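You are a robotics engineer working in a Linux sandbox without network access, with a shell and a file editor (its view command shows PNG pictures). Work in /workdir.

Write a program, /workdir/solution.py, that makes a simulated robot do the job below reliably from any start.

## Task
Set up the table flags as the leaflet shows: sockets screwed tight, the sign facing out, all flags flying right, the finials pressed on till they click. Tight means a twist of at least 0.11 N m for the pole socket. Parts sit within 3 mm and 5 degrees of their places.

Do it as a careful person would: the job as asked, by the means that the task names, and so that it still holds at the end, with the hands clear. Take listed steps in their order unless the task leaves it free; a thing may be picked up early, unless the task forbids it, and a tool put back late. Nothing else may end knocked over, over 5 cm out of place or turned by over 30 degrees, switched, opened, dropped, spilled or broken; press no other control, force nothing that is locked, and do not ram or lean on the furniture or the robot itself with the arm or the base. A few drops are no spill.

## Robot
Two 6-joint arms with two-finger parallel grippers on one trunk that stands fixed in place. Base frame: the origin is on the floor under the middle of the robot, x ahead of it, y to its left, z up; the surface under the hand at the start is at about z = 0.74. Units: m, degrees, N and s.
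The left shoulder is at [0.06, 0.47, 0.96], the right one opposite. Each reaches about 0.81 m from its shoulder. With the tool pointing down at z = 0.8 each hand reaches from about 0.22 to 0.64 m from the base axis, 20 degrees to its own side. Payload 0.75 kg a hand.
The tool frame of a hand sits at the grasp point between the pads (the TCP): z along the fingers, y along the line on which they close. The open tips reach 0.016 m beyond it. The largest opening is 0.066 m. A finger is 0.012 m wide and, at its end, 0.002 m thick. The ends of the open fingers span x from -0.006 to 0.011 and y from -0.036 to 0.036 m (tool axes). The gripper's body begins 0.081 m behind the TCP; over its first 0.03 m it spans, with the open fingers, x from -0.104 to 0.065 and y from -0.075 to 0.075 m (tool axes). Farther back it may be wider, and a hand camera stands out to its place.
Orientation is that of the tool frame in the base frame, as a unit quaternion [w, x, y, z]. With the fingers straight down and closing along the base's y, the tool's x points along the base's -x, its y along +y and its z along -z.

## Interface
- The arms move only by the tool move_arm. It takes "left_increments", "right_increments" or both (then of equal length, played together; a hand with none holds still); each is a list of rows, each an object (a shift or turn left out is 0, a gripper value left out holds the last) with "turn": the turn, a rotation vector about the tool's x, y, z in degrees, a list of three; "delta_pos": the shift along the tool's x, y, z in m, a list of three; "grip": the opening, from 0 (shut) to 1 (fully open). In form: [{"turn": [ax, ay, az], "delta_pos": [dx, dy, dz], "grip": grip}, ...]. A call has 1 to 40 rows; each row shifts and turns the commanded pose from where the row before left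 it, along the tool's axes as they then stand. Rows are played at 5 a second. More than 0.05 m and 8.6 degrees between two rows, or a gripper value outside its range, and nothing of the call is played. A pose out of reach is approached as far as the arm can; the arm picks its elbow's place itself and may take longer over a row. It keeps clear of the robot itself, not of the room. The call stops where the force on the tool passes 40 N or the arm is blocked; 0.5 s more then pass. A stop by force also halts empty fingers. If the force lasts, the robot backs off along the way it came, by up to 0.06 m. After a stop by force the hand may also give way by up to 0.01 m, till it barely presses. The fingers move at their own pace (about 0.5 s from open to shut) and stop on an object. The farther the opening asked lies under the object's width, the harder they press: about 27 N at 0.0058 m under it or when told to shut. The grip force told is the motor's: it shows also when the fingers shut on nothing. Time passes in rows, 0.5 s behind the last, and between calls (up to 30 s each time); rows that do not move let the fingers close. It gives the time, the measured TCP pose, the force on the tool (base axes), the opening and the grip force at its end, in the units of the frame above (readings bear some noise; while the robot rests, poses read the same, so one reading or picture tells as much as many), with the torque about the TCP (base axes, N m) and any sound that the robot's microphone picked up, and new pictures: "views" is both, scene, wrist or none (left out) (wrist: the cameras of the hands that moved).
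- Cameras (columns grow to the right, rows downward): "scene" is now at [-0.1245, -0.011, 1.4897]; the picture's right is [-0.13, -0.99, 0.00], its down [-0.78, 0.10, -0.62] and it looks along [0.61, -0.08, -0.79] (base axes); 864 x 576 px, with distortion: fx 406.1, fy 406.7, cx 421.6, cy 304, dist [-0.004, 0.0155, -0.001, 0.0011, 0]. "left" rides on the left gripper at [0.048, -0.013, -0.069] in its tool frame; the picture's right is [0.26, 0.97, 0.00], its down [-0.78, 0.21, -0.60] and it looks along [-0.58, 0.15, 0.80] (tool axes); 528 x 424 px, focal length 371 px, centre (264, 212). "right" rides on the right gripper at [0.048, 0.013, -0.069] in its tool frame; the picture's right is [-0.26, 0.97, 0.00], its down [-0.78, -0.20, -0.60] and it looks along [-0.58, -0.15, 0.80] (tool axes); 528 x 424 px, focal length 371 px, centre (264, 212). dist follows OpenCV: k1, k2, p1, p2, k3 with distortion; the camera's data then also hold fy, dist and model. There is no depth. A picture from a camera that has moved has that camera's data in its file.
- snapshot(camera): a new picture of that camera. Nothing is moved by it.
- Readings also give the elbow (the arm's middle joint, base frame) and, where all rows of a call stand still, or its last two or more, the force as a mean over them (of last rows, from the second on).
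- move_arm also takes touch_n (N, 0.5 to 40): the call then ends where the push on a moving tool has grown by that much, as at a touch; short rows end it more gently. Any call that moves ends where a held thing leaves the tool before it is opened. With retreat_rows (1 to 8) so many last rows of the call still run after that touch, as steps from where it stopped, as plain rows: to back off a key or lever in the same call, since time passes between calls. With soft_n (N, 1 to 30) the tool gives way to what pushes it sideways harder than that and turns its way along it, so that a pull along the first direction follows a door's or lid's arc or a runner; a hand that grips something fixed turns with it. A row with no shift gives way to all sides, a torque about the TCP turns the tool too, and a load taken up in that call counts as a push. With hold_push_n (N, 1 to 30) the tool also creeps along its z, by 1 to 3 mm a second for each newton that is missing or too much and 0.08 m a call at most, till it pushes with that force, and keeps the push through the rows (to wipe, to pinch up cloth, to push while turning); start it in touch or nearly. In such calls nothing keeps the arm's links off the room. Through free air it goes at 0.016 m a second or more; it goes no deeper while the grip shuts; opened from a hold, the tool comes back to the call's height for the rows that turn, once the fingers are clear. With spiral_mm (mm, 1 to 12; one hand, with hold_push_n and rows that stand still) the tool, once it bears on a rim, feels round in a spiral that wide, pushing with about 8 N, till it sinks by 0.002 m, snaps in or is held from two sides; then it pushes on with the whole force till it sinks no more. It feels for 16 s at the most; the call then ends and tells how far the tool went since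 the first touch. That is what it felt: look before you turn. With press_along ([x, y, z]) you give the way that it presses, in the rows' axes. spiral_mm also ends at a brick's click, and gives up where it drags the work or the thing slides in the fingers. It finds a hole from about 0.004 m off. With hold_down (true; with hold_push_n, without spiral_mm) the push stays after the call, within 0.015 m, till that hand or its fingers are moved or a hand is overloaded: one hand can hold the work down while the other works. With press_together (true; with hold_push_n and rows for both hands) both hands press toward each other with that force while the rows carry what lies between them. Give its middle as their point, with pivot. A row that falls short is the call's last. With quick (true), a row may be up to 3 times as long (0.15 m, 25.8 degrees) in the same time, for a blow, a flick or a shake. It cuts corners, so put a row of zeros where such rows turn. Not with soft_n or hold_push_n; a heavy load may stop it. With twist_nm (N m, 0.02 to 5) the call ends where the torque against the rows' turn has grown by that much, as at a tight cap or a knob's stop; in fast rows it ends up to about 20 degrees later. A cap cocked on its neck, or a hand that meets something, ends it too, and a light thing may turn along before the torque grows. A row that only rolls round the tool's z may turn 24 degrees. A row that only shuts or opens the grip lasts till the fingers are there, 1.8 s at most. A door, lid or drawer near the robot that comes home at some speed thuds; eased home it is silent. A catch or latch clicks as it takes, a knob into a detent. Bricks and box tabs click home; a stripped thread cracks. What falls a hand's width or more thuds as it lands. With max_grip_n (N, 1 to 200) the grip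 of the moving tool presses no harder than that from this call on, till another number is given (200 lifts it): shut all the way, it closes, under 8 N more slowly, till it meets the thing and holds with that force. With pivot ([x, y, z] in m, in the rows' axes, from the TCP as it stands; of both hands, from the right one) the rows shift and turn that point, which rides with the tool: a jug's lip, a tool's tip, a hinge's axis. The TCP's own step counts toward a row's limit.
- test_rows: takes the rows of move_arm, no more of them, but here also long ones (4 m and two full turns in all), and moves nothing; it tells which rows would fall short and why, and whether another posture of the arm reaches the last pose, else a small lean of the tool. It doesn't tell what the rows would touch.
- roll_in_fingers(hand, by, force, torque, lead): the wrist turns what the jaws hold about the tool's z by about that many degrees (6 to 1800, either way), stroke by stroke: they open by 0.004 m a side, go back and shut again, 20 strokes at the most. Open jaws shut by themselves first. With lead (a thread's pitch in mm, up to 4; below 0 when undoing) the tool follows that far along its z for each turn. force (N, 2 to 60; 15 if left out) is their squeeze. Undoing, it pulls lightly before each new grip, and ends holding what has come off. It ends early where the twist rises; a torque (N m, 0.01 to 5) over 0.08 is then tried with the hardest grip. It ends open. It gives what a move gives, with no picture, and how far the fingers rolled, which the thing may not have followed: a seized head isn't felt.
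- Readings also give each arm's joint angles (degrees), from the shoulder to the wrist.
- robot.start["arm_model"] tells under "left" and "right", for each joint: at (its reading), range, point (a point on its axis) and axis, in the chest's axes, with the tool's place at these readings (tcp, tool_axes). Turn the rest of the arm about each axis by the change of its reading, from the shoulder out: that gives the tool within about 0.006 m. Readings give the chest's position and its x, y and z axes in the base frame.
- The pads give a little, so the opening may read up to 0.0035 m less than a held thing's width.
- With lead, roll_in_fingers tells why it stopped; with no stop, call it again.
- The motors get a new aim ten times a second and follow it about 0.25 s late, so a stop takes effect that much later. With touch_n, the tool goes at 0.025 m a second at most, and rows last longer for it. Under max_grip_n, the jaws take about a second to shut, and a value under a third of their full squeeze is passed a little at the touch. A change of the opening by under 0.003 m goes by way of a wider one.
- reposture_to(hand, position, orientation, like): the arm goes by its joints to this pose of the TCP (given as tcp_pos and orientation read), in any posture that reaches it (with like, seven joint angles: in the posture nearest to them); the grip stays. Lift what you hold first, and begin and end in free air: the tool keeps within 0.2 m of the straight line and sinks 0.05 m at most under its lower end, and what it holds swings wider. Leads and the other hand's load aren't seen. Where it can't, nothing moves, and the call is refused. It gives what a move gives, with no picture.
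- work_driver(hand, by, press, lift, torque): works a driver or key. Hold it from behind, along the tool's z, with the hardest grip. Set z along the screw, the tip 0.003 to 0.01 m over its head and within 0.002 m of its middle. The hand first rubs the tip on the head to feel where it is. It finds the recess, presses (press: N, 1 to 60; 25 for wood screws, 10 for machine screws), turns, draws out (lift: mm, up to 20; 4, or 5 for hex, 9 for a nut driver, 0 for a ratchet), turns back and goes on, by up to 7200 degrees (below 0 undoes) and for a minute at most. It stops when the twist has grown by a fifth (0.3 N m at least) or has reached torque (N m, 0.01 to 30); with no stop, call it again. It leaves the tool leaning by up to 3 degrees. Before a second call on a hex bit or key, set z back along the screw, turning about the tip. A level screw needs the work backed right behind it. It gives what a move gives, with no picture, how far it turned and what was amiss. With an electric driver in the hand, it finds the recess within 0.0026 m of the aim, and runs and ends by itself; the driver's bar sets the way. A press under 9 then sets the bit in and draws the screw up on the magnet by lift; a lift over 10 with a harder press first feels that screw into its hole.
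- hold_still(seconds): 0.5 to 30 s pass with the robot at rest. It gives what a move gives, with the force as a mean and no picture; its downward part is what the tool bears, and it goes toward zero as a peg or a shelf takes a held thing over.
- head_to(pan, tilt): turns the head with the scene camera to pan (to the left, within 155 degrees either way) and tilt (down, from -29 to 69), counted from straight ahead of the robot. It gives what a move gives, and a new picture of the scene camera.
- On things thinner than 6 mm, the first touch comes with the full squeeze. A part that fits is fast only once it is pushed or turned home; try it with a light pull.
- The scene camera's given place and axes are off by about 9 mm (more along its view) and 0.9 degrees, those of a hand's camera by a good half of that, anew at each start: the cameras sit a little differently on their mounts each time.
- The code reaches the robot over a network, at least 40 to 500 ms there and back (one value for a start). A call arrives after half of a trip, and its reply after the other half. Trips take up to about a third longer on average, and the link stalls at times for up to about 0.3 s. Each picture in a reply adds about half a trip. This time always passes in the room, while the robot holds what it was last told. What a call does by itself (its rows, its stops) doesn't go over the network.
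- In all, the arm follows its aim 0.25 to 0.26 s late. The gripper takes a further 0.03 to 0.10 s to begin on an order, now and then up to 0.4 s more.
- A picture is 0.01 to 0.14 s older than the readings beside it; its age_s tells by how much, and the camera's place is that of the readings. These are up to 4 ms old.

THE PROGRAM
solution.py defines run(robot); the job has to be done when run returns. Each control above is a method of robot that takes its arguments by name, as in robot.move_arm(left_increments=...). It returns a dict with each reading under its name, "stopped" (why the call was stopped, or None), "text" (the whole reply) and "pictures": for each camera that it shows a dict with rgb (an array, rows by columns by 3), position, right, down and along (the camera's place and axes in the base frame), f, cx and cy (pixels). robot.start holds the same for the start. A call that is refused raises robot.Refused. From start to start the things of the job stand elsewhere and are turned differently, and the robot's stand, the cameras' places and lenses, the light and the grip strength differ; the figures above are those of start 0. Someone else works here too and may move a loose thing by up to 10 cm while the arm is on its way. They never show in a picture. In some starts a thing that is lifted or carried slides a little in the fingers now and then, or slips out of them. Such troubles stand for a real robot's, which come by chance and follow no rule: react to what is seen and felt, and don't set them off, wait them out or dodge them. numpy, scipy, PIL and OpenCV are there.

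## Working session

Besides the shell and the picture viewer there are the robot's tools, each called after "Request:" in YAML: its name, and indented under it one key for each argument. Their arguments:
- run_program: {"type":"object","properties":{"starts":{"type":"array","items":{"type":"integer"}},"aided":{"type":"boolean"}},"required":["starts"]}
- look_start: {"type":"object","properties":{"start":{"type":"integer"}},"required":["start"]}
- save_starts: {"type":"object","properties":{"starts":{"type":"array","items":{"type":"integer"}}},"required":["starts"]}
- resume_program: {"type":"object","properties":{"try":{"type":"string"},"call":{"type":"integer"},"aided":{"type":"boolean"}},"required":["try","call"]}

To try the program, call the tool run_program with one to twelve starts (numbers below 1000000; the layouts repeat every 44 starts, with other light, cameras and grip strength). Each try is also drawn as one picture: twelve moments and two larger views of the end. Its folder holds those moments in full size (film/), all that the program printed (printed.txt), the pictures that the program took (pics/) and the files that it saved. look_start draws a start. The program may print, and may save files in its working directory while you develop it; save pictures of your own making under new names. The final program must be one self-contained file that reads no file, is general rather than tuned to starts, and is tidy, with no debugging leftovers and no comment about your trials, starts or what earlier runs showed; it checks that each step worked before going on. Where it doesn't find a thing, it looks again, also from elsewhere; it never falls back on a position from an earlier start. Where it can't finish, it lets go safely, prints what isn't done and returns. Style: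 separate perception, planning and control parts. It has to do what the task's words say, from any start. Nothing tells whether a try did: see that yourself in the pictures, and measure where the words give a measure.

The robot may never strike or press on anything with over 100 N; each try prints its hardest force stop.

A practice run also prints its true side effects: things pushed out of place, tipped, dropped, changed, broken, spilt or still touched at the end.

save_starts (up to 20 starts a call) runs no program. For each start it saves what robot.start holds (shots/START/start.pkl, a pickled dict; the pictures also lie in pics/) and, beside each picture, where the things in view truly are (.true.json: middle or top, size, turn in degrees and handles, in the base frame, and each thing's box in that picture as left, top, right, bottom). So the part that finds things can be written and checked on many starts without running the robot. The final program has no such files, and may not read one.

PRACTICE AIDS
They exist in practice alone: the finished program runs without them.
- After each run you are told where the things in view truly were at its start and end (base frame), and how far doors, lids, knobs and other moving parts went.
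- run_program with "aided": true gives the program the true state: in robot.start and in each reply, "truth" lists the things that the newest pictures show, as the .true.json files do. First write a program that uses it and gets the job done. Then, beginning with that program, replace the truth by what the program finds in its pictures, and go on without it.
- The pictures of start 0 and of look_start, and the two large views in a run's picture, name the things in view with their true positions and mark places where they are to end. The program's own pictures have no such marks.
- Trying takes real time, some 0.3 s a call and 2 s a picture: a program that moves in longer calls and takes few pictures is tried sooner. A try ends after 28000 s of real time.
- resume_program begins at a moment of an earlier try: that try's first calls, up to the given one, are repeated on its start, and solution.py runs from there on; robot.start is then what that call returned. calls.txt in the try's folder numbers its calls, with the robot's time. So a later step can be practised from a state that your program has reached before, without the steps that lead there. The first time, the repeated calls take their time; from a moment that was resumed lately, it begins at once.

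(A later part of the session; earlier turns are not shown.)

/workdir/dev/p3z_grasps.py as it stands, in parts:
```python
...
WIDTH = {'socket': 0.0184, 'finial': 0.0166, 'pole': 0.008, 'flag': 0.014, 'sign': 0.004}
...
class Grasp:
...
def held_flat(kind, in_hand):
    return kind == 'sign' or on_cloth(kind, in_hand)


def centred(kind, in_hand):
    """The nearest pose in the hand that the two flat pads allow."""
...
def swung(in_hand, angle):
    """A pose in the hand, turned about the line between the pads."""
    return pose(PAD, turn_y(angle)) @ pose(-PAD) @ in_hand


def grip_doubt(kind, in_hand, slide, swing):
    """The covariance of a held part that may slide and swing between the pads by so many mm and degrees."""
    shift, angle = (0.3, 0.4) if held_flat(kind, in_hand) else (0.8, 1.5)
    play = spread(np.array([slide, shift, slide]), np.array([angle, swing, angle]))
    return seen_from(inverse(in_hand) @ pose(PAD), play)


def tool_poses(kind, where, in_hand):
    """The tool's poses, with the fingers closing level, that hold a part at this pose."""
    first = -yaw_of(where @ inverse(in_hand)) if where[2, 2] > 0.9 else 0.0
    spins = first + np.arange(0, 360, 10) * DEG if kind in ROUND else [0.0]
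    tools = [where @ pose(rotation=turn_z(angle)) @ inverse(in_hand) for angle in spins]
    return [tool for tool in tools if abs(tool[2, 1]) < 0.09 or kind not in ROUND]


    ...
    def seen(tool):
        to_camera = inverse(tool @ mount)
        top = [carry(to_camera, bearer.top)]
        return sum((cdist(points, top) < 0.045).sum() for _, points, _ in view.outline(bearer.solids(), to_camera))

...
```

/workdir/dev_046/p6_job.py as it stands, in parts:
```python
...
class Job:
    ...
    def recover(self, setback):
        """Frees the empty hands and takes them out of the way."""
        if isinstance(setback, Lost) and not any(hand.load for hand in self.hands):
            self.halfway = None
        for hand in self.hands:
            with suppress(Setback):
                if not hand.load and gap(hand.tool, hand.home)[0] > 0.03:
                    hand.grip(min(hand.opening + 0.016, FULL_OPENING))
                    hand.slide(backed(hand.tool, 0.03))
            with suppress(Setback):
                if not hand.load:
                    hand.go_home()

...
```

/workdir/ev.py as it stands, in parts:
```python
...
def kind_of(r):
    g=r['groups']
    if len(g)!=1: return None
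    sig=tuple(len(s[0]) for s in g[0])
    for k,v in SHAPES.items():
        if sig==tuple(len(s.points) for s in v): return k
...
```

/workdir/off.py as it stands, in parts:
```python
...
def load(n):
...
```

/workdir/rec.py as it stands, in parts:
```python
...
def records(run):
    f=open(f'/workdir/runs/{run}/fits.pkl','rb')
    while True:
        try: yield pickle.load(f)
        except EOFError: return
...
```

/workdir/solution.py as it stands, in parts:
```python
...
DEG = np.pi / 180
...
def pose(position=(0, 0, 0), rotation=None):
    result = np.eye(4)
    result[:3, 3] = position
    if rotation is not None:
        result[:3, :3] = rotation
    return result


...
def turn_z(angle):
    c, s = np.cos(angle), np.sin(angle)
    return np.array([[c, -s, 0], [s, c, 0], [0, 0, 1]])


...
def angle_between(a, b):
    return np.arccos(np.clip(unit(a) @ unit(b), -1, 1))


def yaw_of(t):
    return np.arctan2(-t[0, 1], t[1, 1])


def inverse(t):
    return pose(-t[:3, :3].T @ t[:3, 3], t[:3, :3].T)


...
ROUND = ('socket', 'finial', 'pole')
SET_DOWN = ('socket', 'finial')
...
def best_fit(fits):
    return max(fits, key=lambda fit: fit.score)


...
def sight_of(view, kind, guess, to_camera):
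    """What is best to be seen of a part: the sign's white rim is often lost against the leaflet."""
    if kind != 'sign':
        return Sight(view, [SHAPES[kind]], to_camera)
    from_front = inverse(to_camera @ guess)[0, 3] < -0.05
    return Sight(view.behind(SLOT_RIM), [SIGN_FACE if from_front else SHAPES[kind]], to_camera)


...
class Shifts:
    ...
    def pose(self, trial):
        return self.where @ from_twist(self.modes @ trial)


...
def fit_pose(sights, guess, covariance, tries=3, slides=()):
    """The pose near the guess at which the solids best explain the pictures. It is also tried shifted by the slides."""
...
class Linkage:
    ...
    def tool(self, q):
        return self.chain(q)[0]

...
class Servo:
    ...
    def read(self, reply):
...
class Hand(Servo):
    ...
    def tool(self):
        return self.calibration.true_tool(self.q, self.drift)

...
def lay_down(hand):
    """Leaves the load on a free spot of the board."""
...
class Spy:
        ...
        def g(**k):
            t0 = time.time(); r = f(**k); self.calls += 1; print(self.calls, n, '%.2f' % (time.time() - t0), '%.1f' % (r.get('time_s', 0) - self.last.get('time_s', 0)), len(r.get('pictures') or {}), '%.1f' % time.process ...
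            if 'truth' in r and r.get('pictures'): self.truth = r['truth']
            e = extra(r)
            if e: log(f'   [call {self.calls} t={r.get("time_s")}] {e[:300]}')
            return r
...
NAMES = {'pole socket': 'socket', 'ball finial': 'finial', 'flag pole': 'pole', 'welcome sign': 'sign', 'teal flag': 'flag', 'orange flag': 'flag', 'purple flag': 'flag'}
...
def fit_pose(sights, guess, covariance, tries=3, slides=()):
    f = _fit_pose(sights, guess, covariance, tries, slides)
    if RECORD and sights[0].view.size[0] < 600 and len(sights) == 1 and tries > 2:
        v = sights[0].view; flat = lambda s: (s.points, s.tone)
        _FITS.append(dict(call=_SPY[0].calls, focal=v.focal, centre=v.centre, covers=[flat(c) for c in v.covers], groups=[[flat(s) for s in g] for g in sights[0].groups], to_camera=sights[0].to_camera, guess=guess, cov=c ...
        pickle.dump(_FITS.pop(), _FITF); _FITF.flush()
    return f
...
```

View /workdir/v/a.png

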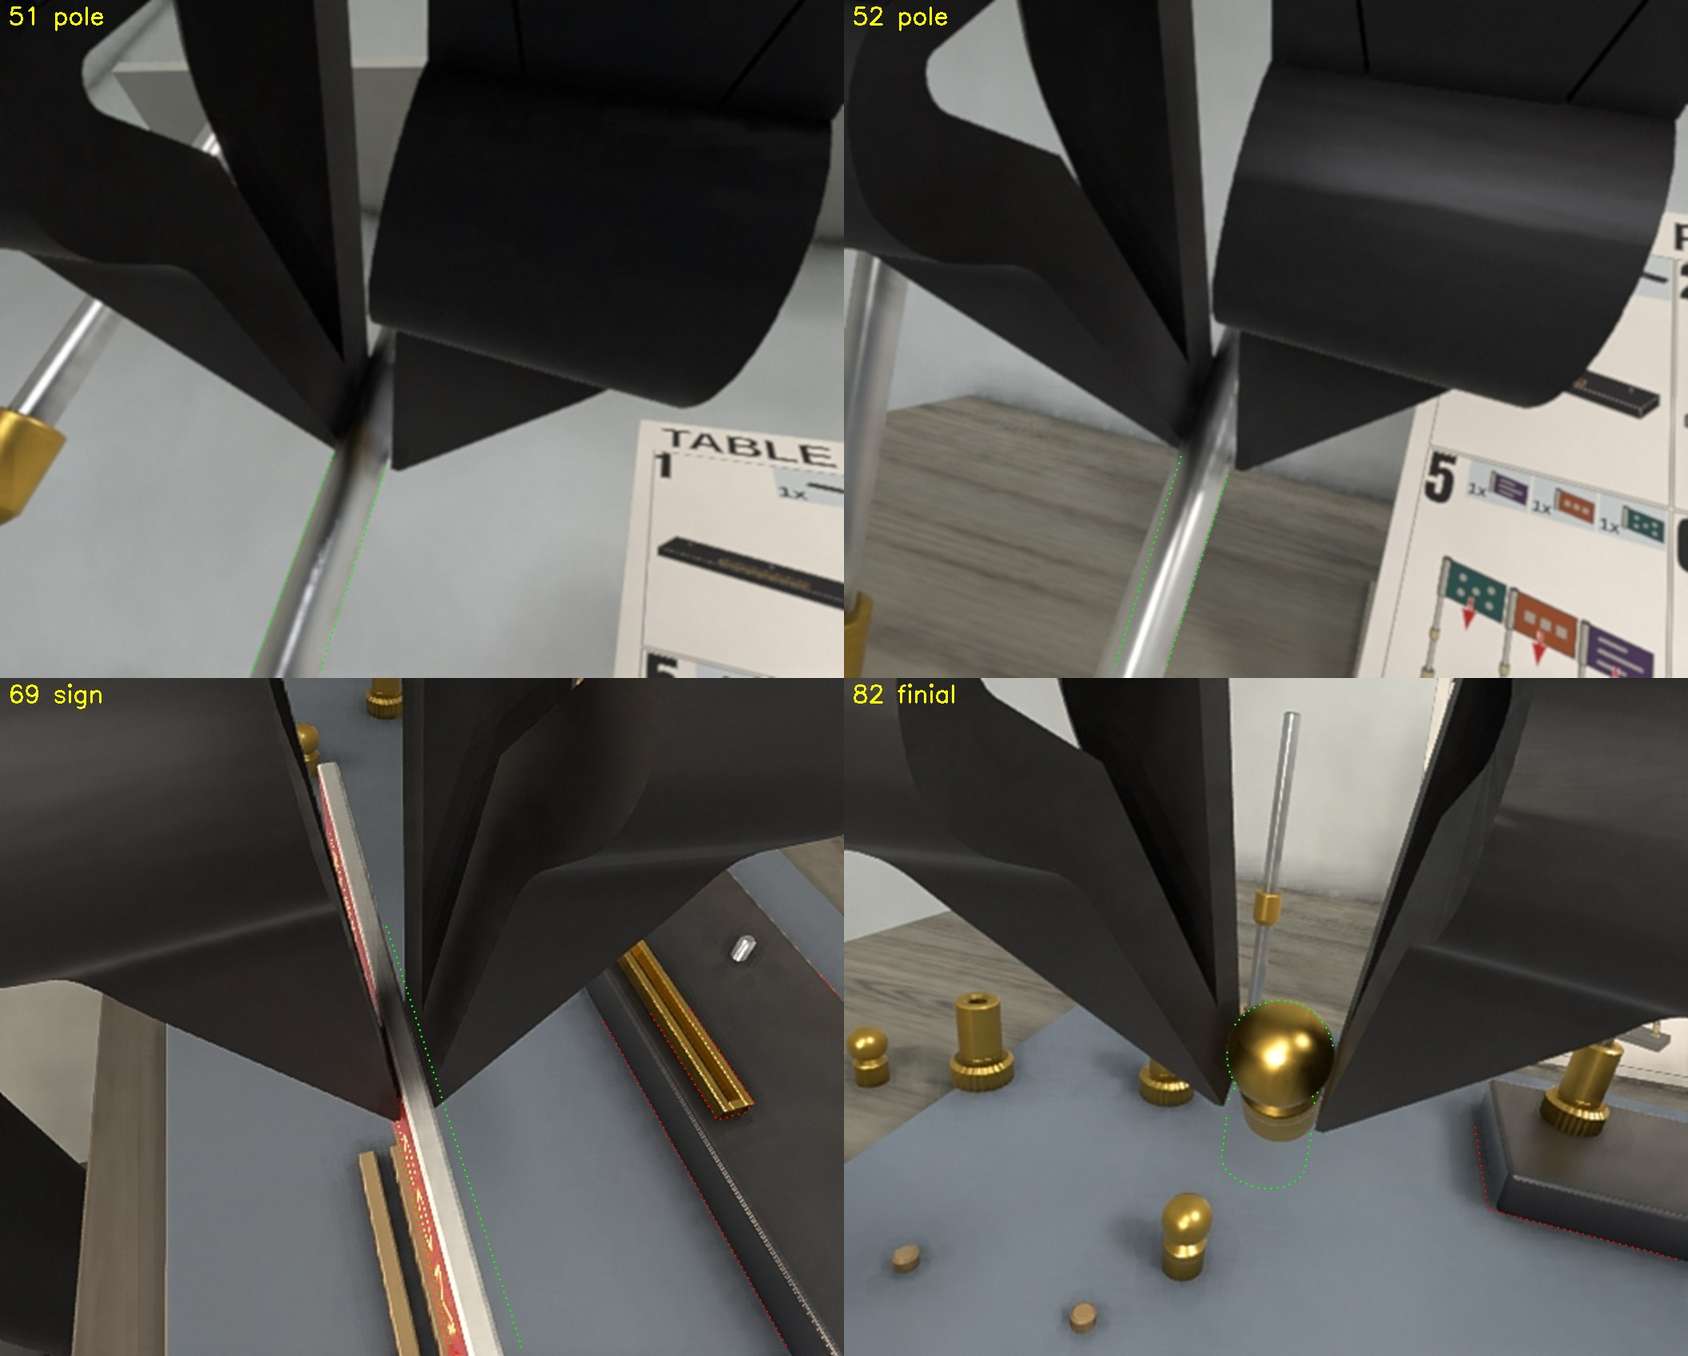

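```bash
cd /workdir; python3 - <<'E'
def sub(path,a,b):
    s=open(path).read(); assert s.count(a)==1,(path,a,s.count(a)); open(path,'w').write(s.replace(a,b))
sub('dev/p3z_grasps.py','''    first = -yaw_of(where @ inverse(in_hand)) if where[2, 2] > 0.9 else 0.0
    spins = first + np.arange(0, 360, 10) * DEG if kind in ROUND else [0.0]
    tools = [where @ pose(rotation=turn_z(angle)) @ inverse(in_hand) for angle in spins]
    return [tool for tool in tools if abs(tool[2, 1]) < 0.09 or kind not in ROUND]
''','''    if kind not in ROUND:
        return [where @ inverse(in_hand)]
    upright = where[2, 2] > 0.9
    spins = np.arange(0, 360, 10) * DEG - upright * yaw_of(where @ inverse(in_hand))
    tools = [where @ pose(rotation=turn_z(angle)) @ inverse(in_hand) for angle in spins]
    return [tool for tool in tools if upright or abs(tool[2, 1]) < 0.09]
''')
sub('dev/p6_job.py','''        """Frees the empty hands and takes them out of the way."""
        if isinstance(setback, Lost) and not any(hand.load for hand in self.hands):
            self.halfway = None
        for hand in self.hands:
            with suppress(Setback):
''','''        """Frees the empty hands and takes them out of the way. A small part that failed twice is gripped anew."""
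        if isinstance(setback, Lost) and not any(hand.load for hand in self.hands):
            self.halfway = None
        for hand in sorted(self.hands, key=lambda hand: hand.load is not None):
            with suppress(Setback):
                if hand.load and hand.load.kind in SET_DOWN and hand.whim:
                    lay_down(hand)
            with suppress(Setback):
''')
E
./build.sh; cp solution_046.txt solution.py
cat > t858.py <<'E'
from ev import *
import glob, time
def one(run):
    out=[]; done=set()
    for r in records(run):
        k=kind_of(r)
        if k not in WIDTH or r['call'] in done or np.linalg.norm(inverse(r['to_camera'])[:3,3])>0.12: continue
        done.add(r['call'])
        if r['support']>0.72: continue
        s=sight_of(run,r); g=centred(k,r['guess'])
        F=lambda start,a,b,t=3: fit_pose([s],start,grip_doubt(k,start,a,b),t)
        if held_flat(k,g): fit=F(g,6,6,6)
        else:
            fit=F(g,2,3)
            if fit.support<0.6: fit=best_fit([fit,F(g,5,9,6)])
        if fit.support>0.7: continue
        kn=best_fit(F(swung(g,a*DEG),5,9) for a in (-75,-50,-25,25,50,75))
        T=[t for t in r['truth'] or [] if NAMES.get(t['name'])==k]; t=max(T,key=lambda t:t['centre'][2]) if T else {}
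        out.append((run,r['call'],k,fit.support,fit.points,fit.score,kn.support,kn.points,kn.score,angle_between(kn.pose[:3,2],g[:3,2])/DEG,t.get('tilt',-1)))
    return out
if __name__=='__main__':
    from multiprocessing import Pool
    runs=[p.split('/')[1] for p in sorted(glob.glob('runs/03[1-2]_*/fits.pkl')+glob.glob('runs/047*/fits.pkl'))]
    R=sum(Pool(2).map(one,runs),[]); print(len(R)); pickle.dump(R,open('t858.pkl','wb')); seen={}
    for r in R:
        if r[6]>0.62 and r[9]>10:
            key=(r[0],r[2]); seen[key]=seen.get(key,0)+1
            if seen[key]<=3: print(' %s %d %s fit %.2f/%d %.0f knocked %.2f/%d %.0f ang %.0f true tilt %.0f'%r)
E
time OMP_NUM_THREADS=1 python3 t858.py | head -60
```

```text
326
 031_start85 1036 finial fit 0.66/57 38 knocked 0.87/59 50 ang 36 true tilt 2
 031_start85 1040 finial fit 0.61/56 34 knocked 0.74/62 46 ang 31 true tilt 16
 032_start54 855 flag fit 0.56/185 67 knocked 0.62/153 53 ang 21 true tilt 1
 047_start0 594 finial fit 0.67/106 67 knocked 0.83/110 85 ang 18 true tilt 19
 047_start1 302 flag fit 0.54/112 39 knocked 0.86/165 96 ang 54 true tilt 55
 047_start1 365 finial fit 0.44/81 35 knocked 0.88/60 52 ang 37 true tilt 35
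 047_start1 369 finial fit 0.45/97 43 knocked 0.79/62 48 ang 37 true tilt 34
 047_start1 372 finial fit 0.44/89 39 knocked 0.89/60 53 ang 42 true tilt 41
 047_start10 318 flag fit 0.30/86 19 knocked 0.93/112 86 ang 56 true tilt 55
 047_start10 393 finial fit 0.45/81 36 knocked 0.88/64 56 ang 35 true tilt 35
 047_start10 397 finial fit 0.48/82 39 knocked 0.87/70 55 ang 56 true tilt 35
 047_start10 400 finial fit 0.45/81 36 knocked 0.81/72 53 ang 58 true tilt 35
 047_start14 331 flag fit 0.34/102 24 knocked 0.91/160 107 ang 57 true tilt 55
 047_start3 317 flag fit 0.27/104 19 knocked 0.87/139 94 ang 56 true tilt 55
 047_start43 374 pole fit 0.60/91 33 knocked 0.95/96 65 ang 34 true tilt 35
 047_start5 351 pole fit 0.61/143 58 knocked 0.97/128 92 ang 34 true tilt 36
 047_start5 400 flag fit 0.33/112 24 knocked 0.92/149 103 ang 57 true tilt 55
 047_start5 472 finial fit 0.70/88 59 knocked 0.72/85 57 ang 10 true tilt 0
 047_start5 474 finial fit 0.68/80 52 knocked 0.86/84 68 ang 18 true tilt 0
real	2m50.055s
user	4m13.488s
sys	0m2.040s
```

```bash
cd /workdir && ls && cat build.sh && wc -l dev/*.py && grep -n "knocked" -n dev/*.py
```

```text
__pycache__
arcs.py
base.py
build.sh
creep.py
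desync.py
dev
dev_028
dev_031
dev_032
dev_035
dev_036
dev_046
drag.py
eng.py
ev.py
f472.py
fing.py
fing2.py
fing3.py
full.py
geo1.py
geo2.py
geo3.py
kin.py
last.sh
lib.py
m472.py
mfit.py
mnew.out
mnew.py
mont.py
mstab.py
mtold.py
off.py
ov.py
pics
rec.py
runs
s1.txt
s2.txt
seq.py
seq2.py
shots
shv.out
shv.py
solution.py
solution_036.txt
solution_046.txt
st.py
start0
sub.py
summ.sh
sw_new_a.txt
sw_new_b.txt
sw_old_a.txt
sw_old_b.txt
swd.py
sweep.py
t.out
t.py
t1.txt
t2.py
t2.txt
t852.py
t853.py
t854.py
t855.py
t856.pkl
t856.py
t857.py
t858.pkl
t858.py
t_fl.py
t_side.py
t_tri.py
tight.py
tools_list.py
v
yaws.py
#!/bin/bash
# build.sh [devtail...]: joins the parts into solution.py; lines ending in #dev are dropped from the clean build
cd /workdir; cat $(LC_ALL=C ls dev/p[0-8]*.py) > full.py; grep -v '#dev$' full.py > lib.py
if [ -n "$1" ]; then cat full.py dev/devtools.py "$@" > solution.py; else cp lib.py solution.py; fi
python3 -c "import ast;ast.parse(open('solution.py').read());ast.parse(open('lib.py').read())"
    63 dev/devtools.py
   106 dev/p0_geometry.py
   145 dev/p1_kit.py
   304 dev/p2_perception.py
   161 dev/p2z_survey.py
   252 dev/p3_planning.py
   320 dev/p3z_grasps.py
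   324 dev/p4_control.py
   488 dev/p5_skills.py
   274 dev/p6_job.py
    69 dev/x1.py
    15 dev/x10.py
    15 dev/x11.py
    23 dev/x12.py
    22 dev/x13.py
    23 dev/x14.py
    27 dev/x15.py
     5 dev/x16.py
    28 dev/x17.py
    26 dev/x2.py
    17 dev/x3.py
    51 dev/x4.py
    25 dev/x5.py
    16 dev/x6.py
    22 dev/x7.py
    16 dev/x8.py
    29 dev/x9.py
     5 dev/xall.py
    98 dev/xbase.py
  2969 total
dev/p4_control.py:268:        """How the load sits in the fingers; where it fits badly, it may have slid in them or been knocked round.
dev/p4_control.py:288:            knocked = best_fit(fitted(swung(guess, angle * DEG), 5, 9) for angle in (-75, -50, -25, 25, 50, 75))
dev/p4_control.py:289:            if knocked.support > 0.75 and knocked.score > 1.5 * fit.score + 15:
dev/p4_control.py:290:                return knocked
```

```bash
cd /workdir && cat dev/p0_geometry.py dev/p1_kit.py dev/p2_perception.py
```

```text
"""Sets up the table flags: sockets, sign, poles, flags and finials, in the leaflet's order.

Parts of the file: geometry, the kit's shapes, perception, planning, control, the job.
Poses are 4 x 4 matrices in the work frame: its origin is on the floor under the middle of the
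board, x runs away from the robot, y to the left and z up. The frame is tied to the plinth, so if
that is shoved, the board gets a pose of its own in it. Lengths are in metres.
"""
import re
from contextlib import suppress
from copy import copy
from dataclasses import dataclass, replace
from functools import cached_property, partial
from itertools import groupby, product, takewhile

import cv2
import numpy as np
from scipy.linalg import block_diag
from scipy.spatial import ConvexHull
from scipy.spatial.distance import cdist
from scipy.spatial.transform import Rotation

# ======================================================================================
# Geometry
# ======================================================================================

MM = 0.001
DEG = np.pi / 180
UP = np.array([0.0, 0.0, 1.0])


def unit(v):
    return np.asarray(v, float) / (np.linalg.norm(v) + 1e-12)


def pose(position=(0, 0, 0), rotation=None):
    result = np.eye(4)
    result[:3, 3] = position
    if rotation is not None:
        result[:3, :3] = rotation
    return result


def turn(vector):
    return cv2.Rodrigues(np.array(vector, float))[0]


def turn_y(angle):
    c, s = np.cos(angle), np.sin(angle)
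    return np.array([[c, 0, s], [0, 1, 0], [-s, 0, c]])


def turn_z(angle):
    c, s = np.cos(angle), np.sin(angle)
    return np.array([[c, -s, 0], [s, c, 0], [0, 0, 1]])


def turn_between(a, b):
    """The shortest rotation that takes direction a to direction b."""
    axis = np.cross(a, b)
    return turn(unit(axis) * np.arctan2(np.linalg.norm(axis), np.dot(a, b)))


def angle_between(a, b):
    return np.arccos(np.clip(unit(a) @ unit(b), -1, 1))


def yaw_of(t):
    return np.arctan2(-t[0, 1], t[1, 1])


def inverse(t):
    return pose(-t[:3, :3].T @ t[:3, 3], t[:3, :3].T)


def carry(t, points):
    return np.asarray(points) @ t[:3, :3].T + t[:3, 3]


def shifted(t, offset):
    return pose(t[:3, 3] + offset, t[:3, :3])


def from_twist(twist):
    return pose(twist[:3], turn(twist[3:]))


def to_twist(t):
    return np.r_[t[:3, 3], Rotation.from_matrix(t[:3, :3]).as_rotvec()]


def adjoint(t):
    """Maps a small twist given in the frame t to the frame that t is given in."""
    result = np.zeros((6, 6))
    result[:3, :3] = result[3:, 3:] = t[:3, :3]
    result[:3, 3:] = np.cross(t[:3, 3], t[:3, :3], axis=0)
    return result


def spread(shift, angle):
    """Covariance of a twist from its standard deviations in mm and degrees."""
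    return np.diag(np.r_[np.ones(3) * shift * MM, np.ones(3) * angle * DEG] ** 2)


def seen_from(t, covariance):
    """The covariance of a twist in the frame t, for the frame that t is given in."""
    return adjoint(t) @ covariance @ adjoint(t).T


# ======================================================================================
# The shapes of the kit and of the hand
# ======================================================================================

class Solid:
    """A convex piece, and how it stands out against what is round it in a picture."""

    def __init__(self, points, tone='any', origin=None):
        self.points, self.tone, self.origin = np.asarray(points, float), tone, origin

    @cached_property
    def planes(self):
        if self.origin:
            return self.origin[0].planes @ inverse(self.origin[1])
        return np.unique(ConvexHull(self.points, qhull_options='QJ').equations.round(4), axis=0)

    def at(self, where):
        return Solid(carry(where, self.points), self.tone, (self, where))


def block(xs, ys, zs, tone='any', bevel=0.0):
    """A box between the given bounds, all in mm."""
    corners = np.array(list(product(xs, ys, zs)), float)
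    if bevel:
        inward = np.sign(corners.mean(0) - corners) * bevel
        corners = np.concatenate([corners + inward * (1 - axis) for axis in np.eye(3)])
    return Solid(corners * MM, tone)


def lathe(profile, tone='any', x=0.0, y=0.0):
    """An upright round piece from its (radius, height) pairs, all in mm."""
    around = np.arange(32) * np.pi / 16
    rings = [np.c_[x + r * np.cos(around), y + r * np.sin(around), np.full(32, z)] for r, z in profile]
    return Solid(np.concatenate(rings) * MM, tone)


TABLE_Z, BOARD_Z, PLINTH_Z = 0.740, 0.749, 0.771
STUDS = [np.array([0.074, y, PLINTH_Z]) for y in (-0.125, 0.0, 0.125)]
SLOT = np.array([0.030, 0.0, PLINTH_Z])
CUPS = [np.array([0.100, y, BOARD_Z]) for y in (0.230, 0.292, 0.354)]

BOARD = [block((-160, 160), (-410, 410), (749, 749), 'board')]
PLINTH = [block((17.5, 102.5), (-160, 160), (749, 771), 'dark', bevel=2)]
SLOT_RIM = [block((24.8, 35.2), (-64, 64), (771, 778), 'brass')]
STUD = [lathe([(2.9, 0), (2.9, 9), (1.9, 10)], 'bright')]
WOODWORK = ([lathe([(9.4, 749), (9.4, 779)], 'wood', 100, y) for y in (230, 292, 354)]
            + [lathe([(3.4, 749), (3.4, 753.4)], 'wood', -85.5, y) for y in (230, 292, 354)])

SHAPES = {
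    'socket': [lathe([(13.4, 0), (13.9, 0.5), (13.9, 10.1), (11.7, 11.8)], 'brass'),
               lathe([(9.2, 5), (9.2, 41.3), (8.5, 42)], 'brass')],
    'finial': [lathe([(7.1, 0), (7.1, 11.4), (5, 14)], 'brass'),
               lathe([(8.3 * np.cos(a), 20.4 + 8.3 * np.sin(a)) for a in np.linspace(-1.5, 1.5, 15)], 'brass')],
    'pole': [lathe([(5, 80.5), (6.9, 83.5), (6.9, 97.2)], 'brass'),
             lathe([(3.1, 0), (4, 0.9), (4, 179.1), (3.1, 180)], 'pale')],
    'flag': [lathe([(7, 0), (7, 70)], 'pale'), block((-1, 1), (-112, -6.9), (0, 70), 'dyed')],
    'sign': [block((-2, 2), (-60, 60), (0, 34))],
}
SIGN_FACE = [block((-2, -1.9), (-59.7, 59.7), (0.5, 33.3), 'red')]
ROUND = ('socket', 'finial', 'pole')
SET_DOWN = ('socket', 'finial')
COLLAR, BALL = 0.0972, 0.0204
# Lifted so far, a part is clear of its cup or peg even if it slides in the fingers.
LIFT = 0.055
# A mast is a pole with its flag, whose loose sleeve hangs toward the cloth.
SHAPES['mast'] = ([solid.at(pose([0, -0.0007, 0])) for solid in SHAPES['flag']]
                  + [solid.at(pose(-COLLAR * UP)) for solid in SHAPES['pole']])
HEIGHT = {'socket': 0.042, 'finial': 0.0287, 'pole': 0.180, 'flag': 0.070, 'sign': 0.034, 'mast': 0.180 - COLLAR,
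          'stud': 0.010, 'slot': 0.007}

FULL_OPENING = 0.066
FINGER = np.array([[9.4, 0, 14.9], [-0.6, 0, 14.9], [9.4, 1.77, 14.9], [-0.6, 1.77, 14.9], [22.8, 4.87, -35],
                   [-18.4, 4.87, -35], [19.3, 23.7, -35], [-8, 18, -35]]) * MM
KNUCKLE = block((-24, 28), (5, 30), (-62, -33)).points


def fingers(opening, piece=FINGER):
    """Both fingers in the tool's frame."""
    return [Solid((piece + [0, opening / 2, 0]) * [1, side, 1], 'dark') for side in (1, -1)]


def beads(*rows):
    """Spheres that stand in for a shape in clearance checks; a row is (xs, ys, zs, radius) in mm."""
    return np.array([[*centre, row[3]] for row in rows for centre in product(*row[:3])], float) * MM


def carry_beads(where, spheres):
    return np.c_[carry(where, spheres[:, :3]), spheres[:, 3]]


BEADS = {
    'socket': beads(([-6, 6], [-6, 6], [6], 6.5), ([0], [0], [14, 21, 28, 34], 10)),
    'finial': beads(([0], [0], [6, 13, 20.4], 8.5)),
    'pole': beads(([0], [0], range(4, 180, 7), 4.5), ([0], [0], [85, 91], 7.5)),
    'flag': beads(([0], [0], range(7, 64, 8), 7.5), ([0], range(-109, -10, 12), range(3, 70, 16), 3)),
    'sign': beads(([0], range(-57, 58, 9), [3, 17, 31], 3)),
}
FINGER_BEADS = beads(([2, 7], [1], [12], 3), ([-2, 4, 10], [3.5], [2], 4), ([-6, 3, 12], [7], [-12], 6),
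                     ([-9, 2, 13], [12], [-28], 9), ([-10, 14], [17], [-48], 14))
BODY_BEADS = beads(([0], range(-60, 61, 20), [-78], 21), ([-3], [0], [-110, -140, -170, -200], 32),
                   ([-50], [0], [-120], 20), ([-83], [0], [-118], 29), ([55], [-13, 13], [-77], 14),
                   ([35], [0], [-85], 12))
# Table, board, plinth, slot, sign holder, the leaning leaflet (three steps), things beside the board, wall shelf.
FURNITURE = np.array([[(-200, -1200, 0), (800, 1200, 740)], [(-160, -410, 0), (160, 410, 749)],
                      [(17.5, -160, 0), (102.5, 160, 771)], [(25, -64, 0), (35, 64, 778)],
                      [(-93, -122, 0), (-77, -38, 758)], [(175, -310, 0), (800, 310, 780)],
                      [(210, -320, 0), (800, 320, 830)], [(250, -330, 0), (800, 330, 1010)],
                      [(150, -1200, 0), (800, -450, 1100)], [(230, -1200, 1250), (800, 1200, 2000)]]) * MM
# The poles' cups, the studs, the finials' pegs and the flags' pegs.
FIXED_BEADS = beads(([100], [230, 292, 354], [757, 770], 11), ([74], [-125, 0, 125], [777], 4),
                    ([-85.5], [230, 292, 354], [750], 4), ([-50, 25, 100], [-265], [755, 764, 773], 4))


@dataclass(eq=False)
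class Part:
    """A part of the kit. Its pose has the origin at its foot and z along its axis; lifted by rise, it is free."""
    kind: str
    pose: np.ndarray
    colour: str = 'brass'
    fitted: bool = False
    rise: float = LIFT

    @property
    def foot(self):
        return self.pose[:3, 3]

    @property
    def axis(self):
        return self.pose[:3, 2]

    @property
    def top(self):
        return self.foot + HEIGHT[self.kind] * self.axis

    @property
    def upright(self):
        return self.axis[2] > 0.9

    def solids(self):
        return [solid.at(self.pose) for solid in SHAPES[self.kind]]

    def beads(self):
        return carry_beads(self.pose, BEADS[self.kind])


# ======================================================================================
# Perception
# ======================================================================================

# ---- fitting shapes to the edges in a picture ----

EDGE_BIAS = 0.3


def yellowness(colour):
    return (colour[..., 0] + colour[..., 1] - 2 * colour[..., 2]) / (colour.sum(-1) + 30)


def lightness(colour):
    return np.log(colour.sum(-1) + 30)


def saturation(colour):
    return np.ptp(colour, axis=-1) / (colour.max(-1) + 20)


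# A tone is stronger in a piece than round it; a shade only tells what the piece itself looks like.
TONES = {
    'brass': lambda colour: 2 * yellowness(colour),
    'red': lambda colour: 2 * (colour[..., 0] - colour[..., 1]) / (colour.sum(-1) + 30),
    'wood': lambda colour: 4 * yellowness(colour),
    'board': lambda colour: -6 * yellowness(colour),
    'bright': lightness,
    'dark': lambda colour: -lightness(colour),
}
SHADES = {
    'any': lambda colour: 1.0,
    'pale': lambda colour: (0.42 - saturation(colour)) / 0.15,
    'dyed': lambda colour: (saturation(colour) - 0.10) / 0.12,
}


def contrast(tone, inside, outside):
    """From 0 to 1: how much two colours look like a piece of this tone and its surround."""
    if tone in TONES:
        return np.clip((TONES[tone](inside) - TONES[tone](outside)) / 0.35, 0, 1)
    return np.clip(np.linalg.norm(inside - outside, axis=-1) / 35, 0, 1) * np.clip(SHADES[tone](inside), 0, 1)


class View:
    """One picture. Its covers are the solids, in the camera's frame, that may hide things."""

    def __init__(self, picture):
        self.rgb = np.asarray(picture['rgb'])
        self.focal = np.array([picture['f'], picture.get('fy', picture['f'])])
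        self.centre = np.array([picture['cx'], picture['cy']]) - 0.5
        if np.any(picture.get('dist', 0)):
            lens = np.array([[self.focal[0], 0, self.centre[0]], [0, self.focal[1], self.centre[1]], [0, 0, 1]])
            self.rgb = cv2.undistort(self.rgb, lens, np.asarray(picture['dist'], float))
        self.smooth = cv2.GaussianBlur(self.rgb.astype(np.float32), (0, 0), 0.7)
        self.size = np.array(self.rgb.shape[1::-1])
        u, _, v = np.linalg.svd(np.c_[picture['right'], picture['down'], picture['along']])
        self.told = pose(picture['position'], u @ v)
        self.pose = self.told
        self.covers = []

    def behind(self, solids):
        """The same picture with these solids among its covers."""
        view = copy(self)
        view.covers = self.covers + [solid.at(inverse(self.pose)) for solid in solids]
        return view

    def pixels(self, points):
        return points[..., :2] / points[..., 2:] * self.focal + self.centre

    def colours(self, pixels):
        pixels = pixels.astype(np.float32)
        return cv2.remap(self.smooth, pixels[..., 0], pixels[..., 1], cv2.INTER_LINEAR,
                         borderMode=cv2.BORDER_REPLICATE)

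    def on_level(self, pixels, z):
        """Where the rays through the pixels meet the level plane at height z."""
        flat = (np.asarray(pixels) - self.centre) / self.focal
        rays = np.concatenate([flat, np.ones(flat.shape[:-1] + (1,))], -1) @ self.pose[:3, :3].T
        return self.pose[:3, 3] + rays * ((z - self.pose[2, 3]) / np.minimum(rays[..., 2:], -1e-6))

    def hull(self, points, near=0.012):
        """The corners of a convex piece's silhouette, in the camera's frame."""
        front = points[:, 2] > near
        if not front.any():
            return points[:0]
        if not front.all():
            a, b = points[front][:, None], points[~front][None]
            cut = a + (b - a) * (a[..., 2:] - near) / (a[..., 2:] - b[..., 2:])
            points = np.concatenate([points[front], cut.reshape(-1, 3)])
        return points[cv2.convexHull(self.pixels(points).astype(np.float32), returnPoints=False)[:, 0]]

    @staticmethod
    def hidden(points, covers, margin):
        result = np.zeros(len(points), bool)
        for cover in covers:
            slope = points @ cover.planes[:, :3].T
            crossing = (margin - cover.planes[:, 3]) / np.where(slope == 0, 1e-12, slope)
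            enter = np.where(slope < 0, crossing, 0).max(1, initial=0)
            result |= enter < np.where(slope >= 0, crossing, 1).min(1, initial=1)
        return result

    def outline(self, solids, to_camera, step=3.0):
        """Visible points along the silhouettes: (tone, points, outward normals) for each. Like tones merge."""
        hulls = [self.hull(carry(to_camera, solid.points)) for solid in solids]
        rims = []
        for corners in hulls:
            pixels = self.pixels(corners)
            sides = np.roll(pixels, -1, 0) - pixels
            lengths = np.linalg.norm(sides, axis=1) + 1e-9
            rims.append((pixels, np.c_[sides[:, 1], -sides[:, 0]] / lengths[:, None], lengths))
        result = []
        for k, (corners, (_, normals, lengths)) in enumerate(zip(hulls, rims)):
            if len(corners) < 3:
                continue
            ends = np.r_[0, np.cumsum(lengths)]
            along = np.arange(step / 2, ends[-1], step)
            side = np.searchsorted(ends, along) - 1
            a, b = corners[side], np.roll(corners, -1, 0)[side]
            share = ((along - ends[side]) / lengths[side])[:, None]
            points = a + (b - a) * share * a[:, 2:] / (share * a[:, 2:] + (1 - share) * b[:, 2:])
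            pixels = self.pixels(points)
            keep = ((pixels > 4) & (pixels < self.size - 5)).all(1) & (points[:, 2] > 0.02)
            points, pixels, normals = points[keep], pixels[keep], normals[side[keep]]
            unlike = [solid.at(to_camera) for solid in solids if solid.tone != solids[k].tone]
            keep = ~(self.hidden(points, self.covers, 0.0008) | self.hidden(points, unlike, -0.0003))
            for j, (others, outward, _) in enumerate(rims):
                if j != k and len(others) >= 3 and solids[j].tone == solids[k].tone:
                    keep &= ((pixels + normals) @ outward.T - (others * outward).sum(1)).max(1) > 0
            if keep.any():
                result.append((solids[k].tone, points[keep], normals[keep]))
        return result

    def find_edges(self, tone, pixels, normals, reach):
        """For each outline point, the offset along its normal to the likeliest edge, and its weight."""
        steps = np.arange(-reach - 2, reach + 2.01, 0.5)
        line = pixels[:, None] + steps[:, None] * normals[:, None]
        aside = np.c_[-normals[:, 1], normals[:, 0]][:, None]
        colour = sum(self.colours(line + k * aside) for k in (-1, 0, 1)) / 3
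        slope = np.linalg.norm(colour[:, 5:-3] - colour[:, 3:-5], axis=-1)
        peak = np.zeros(slope.shape, bool)
        peak[:, 1:-1] = (slope[:, 1:-1] >= slope[:, :-2]) & (slope[:, 1:-1] > slope[:, 2:])
        weight = peak * contrast(tone, colour[:, :-8], colour[:, 8:]) * slope / (slope + 6)
        steps = steps[4:-4]
        best = np.clip((weight * np.exp(-0.8 * (steps / reach) ** 2)).argmax(1), 1, len(steps) - 2)
        row = np.arange(len(pixels))
        before, at, after = (slope[row, best + k] for k in (-1, 0, 1))
        fine = np.clip(0.5 * (before - after) / (before - 2 * at + after - 1e-9), -1, 1)
        return steps[best] + 0.5 * fine, weight[row, best]

    def motion(self, points):
        """Pixel shift of each point for a twist in the camera's frame: n x 2 x 6."""
        rows = np.zeros((len(points), 2, 3))
        rows[:, 0, 0], rows[:, 1, 1] = self.focal
        rows[:, :, 2] = -self.focal * points[:, :2] / points[:, 2:]
        rows /= points[:, 2, None, None]
        return np.concatenate([rows, np.cross(points[:, None], rows)], -1)


@dataclass
class Fit:
    """A fitted pose, its covariance in its own frame, and the share of the outline that edges bear out."""
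    pose: np.ndarray
    covariance: np.ndarray
    support: float = 0.0
    points: int = 0
    score: float = -np.inf

    @property
    def good(self):
        return self.support > 0.35 and self.points >= 12


def best_fit(fits):
    return max(fits, key=lambda fit: fit.score)


@dataclass
class Sight:
    """Groups of solids seen in a view; to_camera takes the frame of the sought pose to the camera's."""
    view: View
    groups: list
    to_camera: np.ndarray

    def outlines(self, where, step=3.0):
        return [piece for solids in self.groups for piece in self.view.outline(solids, self.to_camera @ where, step)]


def sight_of(view, kind, guess, to_camera):
    """What is best to be seen of a part: the sign's white rim is often lost against the leaflet."""
    if kind != 'sign':
        return Sight(view, [SHAPES[kind]], to_camera)
    from_front = inverse(to_camera @ guess)[0, 3] < -0.05
    return Sight(view.behind(SLOT_RIM), [SIGN_FACE if from_front else SHAPES[kind]], to_camera)


def emphasis(count):
    """Long outlines must not outvote short ones, since their errors are not independent."""
    return min(1.0, np.sqrt(50 / count))


class Shifts:
    """Rates small changes of a pose quickly, by shifting its outline over the picture.

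    A change is counted in standard deviations along modes, from the one that shows least to the one that shows most.
    """

    def __init__(self, sight, where, covariance, step):
        self.view, self.where, self.pieces = sight.view, where, sight.outlines(where, step)
        self.step, self.modes, self.across = step, np.linalg.cholesky(covariance), np.zeros((1, 6))
        if self.pieces:
            points, normals = (np.concatenate([piece[k] for piece in self.pieces]) for k in (1, 2))
            shift = self.view.motion(points) @ adjoint(sight.to_camera @ where) @ self.modes
            across = np.einsum('ni,nij->nj', normals, shift)
            axes = np.linalg.eigh(across.T @ across)[1]
            self.shift, self.across, self.modes = shift @ axes, across @ axes, self.modes @ axes

    def rate(self, trials, width):
        score, first = np.zeros(len(trials)), 0
        for tone, part, outward in self.pieces:
            pick = np.unique(np.linspace(0, len(part) - 1, int(240 / self.step)).astype(int))
            moved = self.view.pixels(part[pick]) + np.einsum('nij,kj->kni', self.shift[first + pick], trials)
            inside, outside = (self.view.colours(moved + side * width * outward[pick]) for side in (-1, 1))
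            count = len(part) * self.step / 3
            score += contrast(tone, inside, outside).mean(1) * count * emphasis(count)
            first += len(part)
        return score

    def pose(self, trial):
        return self.where @ from_twist(self.modes @ trial)


def likely_poses(sight, guess, covariance, count):
    """Coarse search: shifts the outline over the picture as far as the covariance allows."""
    shifts = Shifts(sight, guess, covariance, step=6.0)
    size = np.sqrt(np.mean(shifts.across ** 2, axis=0))
    axes = [np.linspace(-3, 3, 2 * min(int(s * 1.2), most) + 1) if s > 0.85 and most else [0.0]
            for s, most in zip(size, (0, 0, 1, 3, 14, 16))]
    trials = np.array(list(product(*axes)))
    trials = trials[np.linalg.norm(trials, axis=1) < 3.6]
    score, found = shifts.rate(trials, 2.5) - 0.6 * (trials ** 2).sum(1), []
    while len(found) < count and np.isfinite(score).any():
        best = trials[score.argmax()]
        found.append(shifts.pose(best))
        score[(((trials - best) * size) ** 2).sum(1) < 25] = -np.inf
    return found


def other_poses(sight, where, covariance):
    """Where else the outline fits well, along each mode; a few short edges are easily matched wrongly."""
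    shifts, found = Shifts(sight, where, covariance, step=3.0), []
    for mode, size in zip(np.eye(6), np.percentile(np.abs(shifts.across), 97, axis=0)):
        pixels = np.arange(-25, 25.1, 0.7)
        pixels = pixels[(np.abs(pixels) < 4.5 * size) & (np.abs(pixels) > 1.8)]
        if len(pixels):
            trials = np.r_[0, pixels / size][:, None] * mode
            score = shifts.rate(trials, 1.5)
            peaks = [k for k in range(2, len(score) - 1) if score[k - 1] < score[k] >= score[k + 1]]
            found += [(score[k] / (score[0] + 1), shifts.pose(trials[k])) for k in peaks]
    return [where for share, where in sorted(found, key=lambda entry: -entry[0])[:4] if share > 0.75]


def refine(sights, start, guess, covariance, reaches=(7, 5, 3.5, 2.5, 2.5)):
    """Pulls the outlines onto the pictures' edges. A seventh unknown is how far blur swells an outline."""
    prior, where = block_diag(np.linalg.inv(covariance), 1 / EDGE_BIAS ** 2), start
    for reach in reaches:
        rows, offsets, weights, shares = [], [], [], []
        for sight in sights:
            to_camera = adjoint(sight.to_camera @ where)
            for tone, points, normals in sight.outlines(where):
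                offset, weight = sight.view.find_edges(tone, sight.view.pixels(points), normals, reach)
                motion = np.einsum('ni,nij->nj', normals, sight.view.motion(points)) @ to_camera
                rows.append(np.c_[motion, np.ones(len(points))])
                offsets.append(offset)
                weights.append(weight)
                shares.append(np.full(len(points), emphasis(len(points))))
        if not rows:
            return Fit(guess, covariance)
        rows, offsets, weights, shares = map(np.concatenate, (rows, offsets, weights, shares))
        away, step = np.r_[to_twist(inverse(guess) @ where), 0], np.zeros(7)
        for _ in range(4):
            left = offsets - rows @ step
            trust = weights * shares / (1 + (left / (0.3 * reach)) ** 2) ** 2 / (0.35 * reach) ** 2
            information = rows.T @ (rows * trust[:, None]) + prior
            step = np.linalg.solve(information, rows.T @ (trust * offsets) - prior @ away)
        where = where @ from_twist(step[:6])
    agree = np.minimum(weights / 0.35, 1) * np.exp(-0.5 * (offsets - rows @ step) ** 2)
    score = agree @ shares - 0.5 * (away + step) @ prior @ (away + step)
    return Fit(where, np.linalg.inv(information)[:6, :6], agree @ shares / shares.sum(), len(agree), score)


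def fit_pose(sights, guess, covariance, tries=3, slides=()):
    """The pose near the guess at which the solids best explain the pictures. It is also tried shifted by the slides."""
    starts = likely_poses(sights[0], guess, covariance, tries)
    fit = best_fit(refine(sights, start, guess, covariance) for start in starts)
    fit = best_fit([fit] + [refine(sights, fit.pose @ pose(slide), guess, covariance) for slide in slides])
    for _ in range(2):
        last, starts = fit, other_poses(sights[0], fit.pose, covariance)
        fit = best_fit([fit] + [refine(sights, start, guess, covariance, (3.5, 2.5, 2.5)) for start in starts])
        if fit.score < last.score + 2:
            break
    return fit
```

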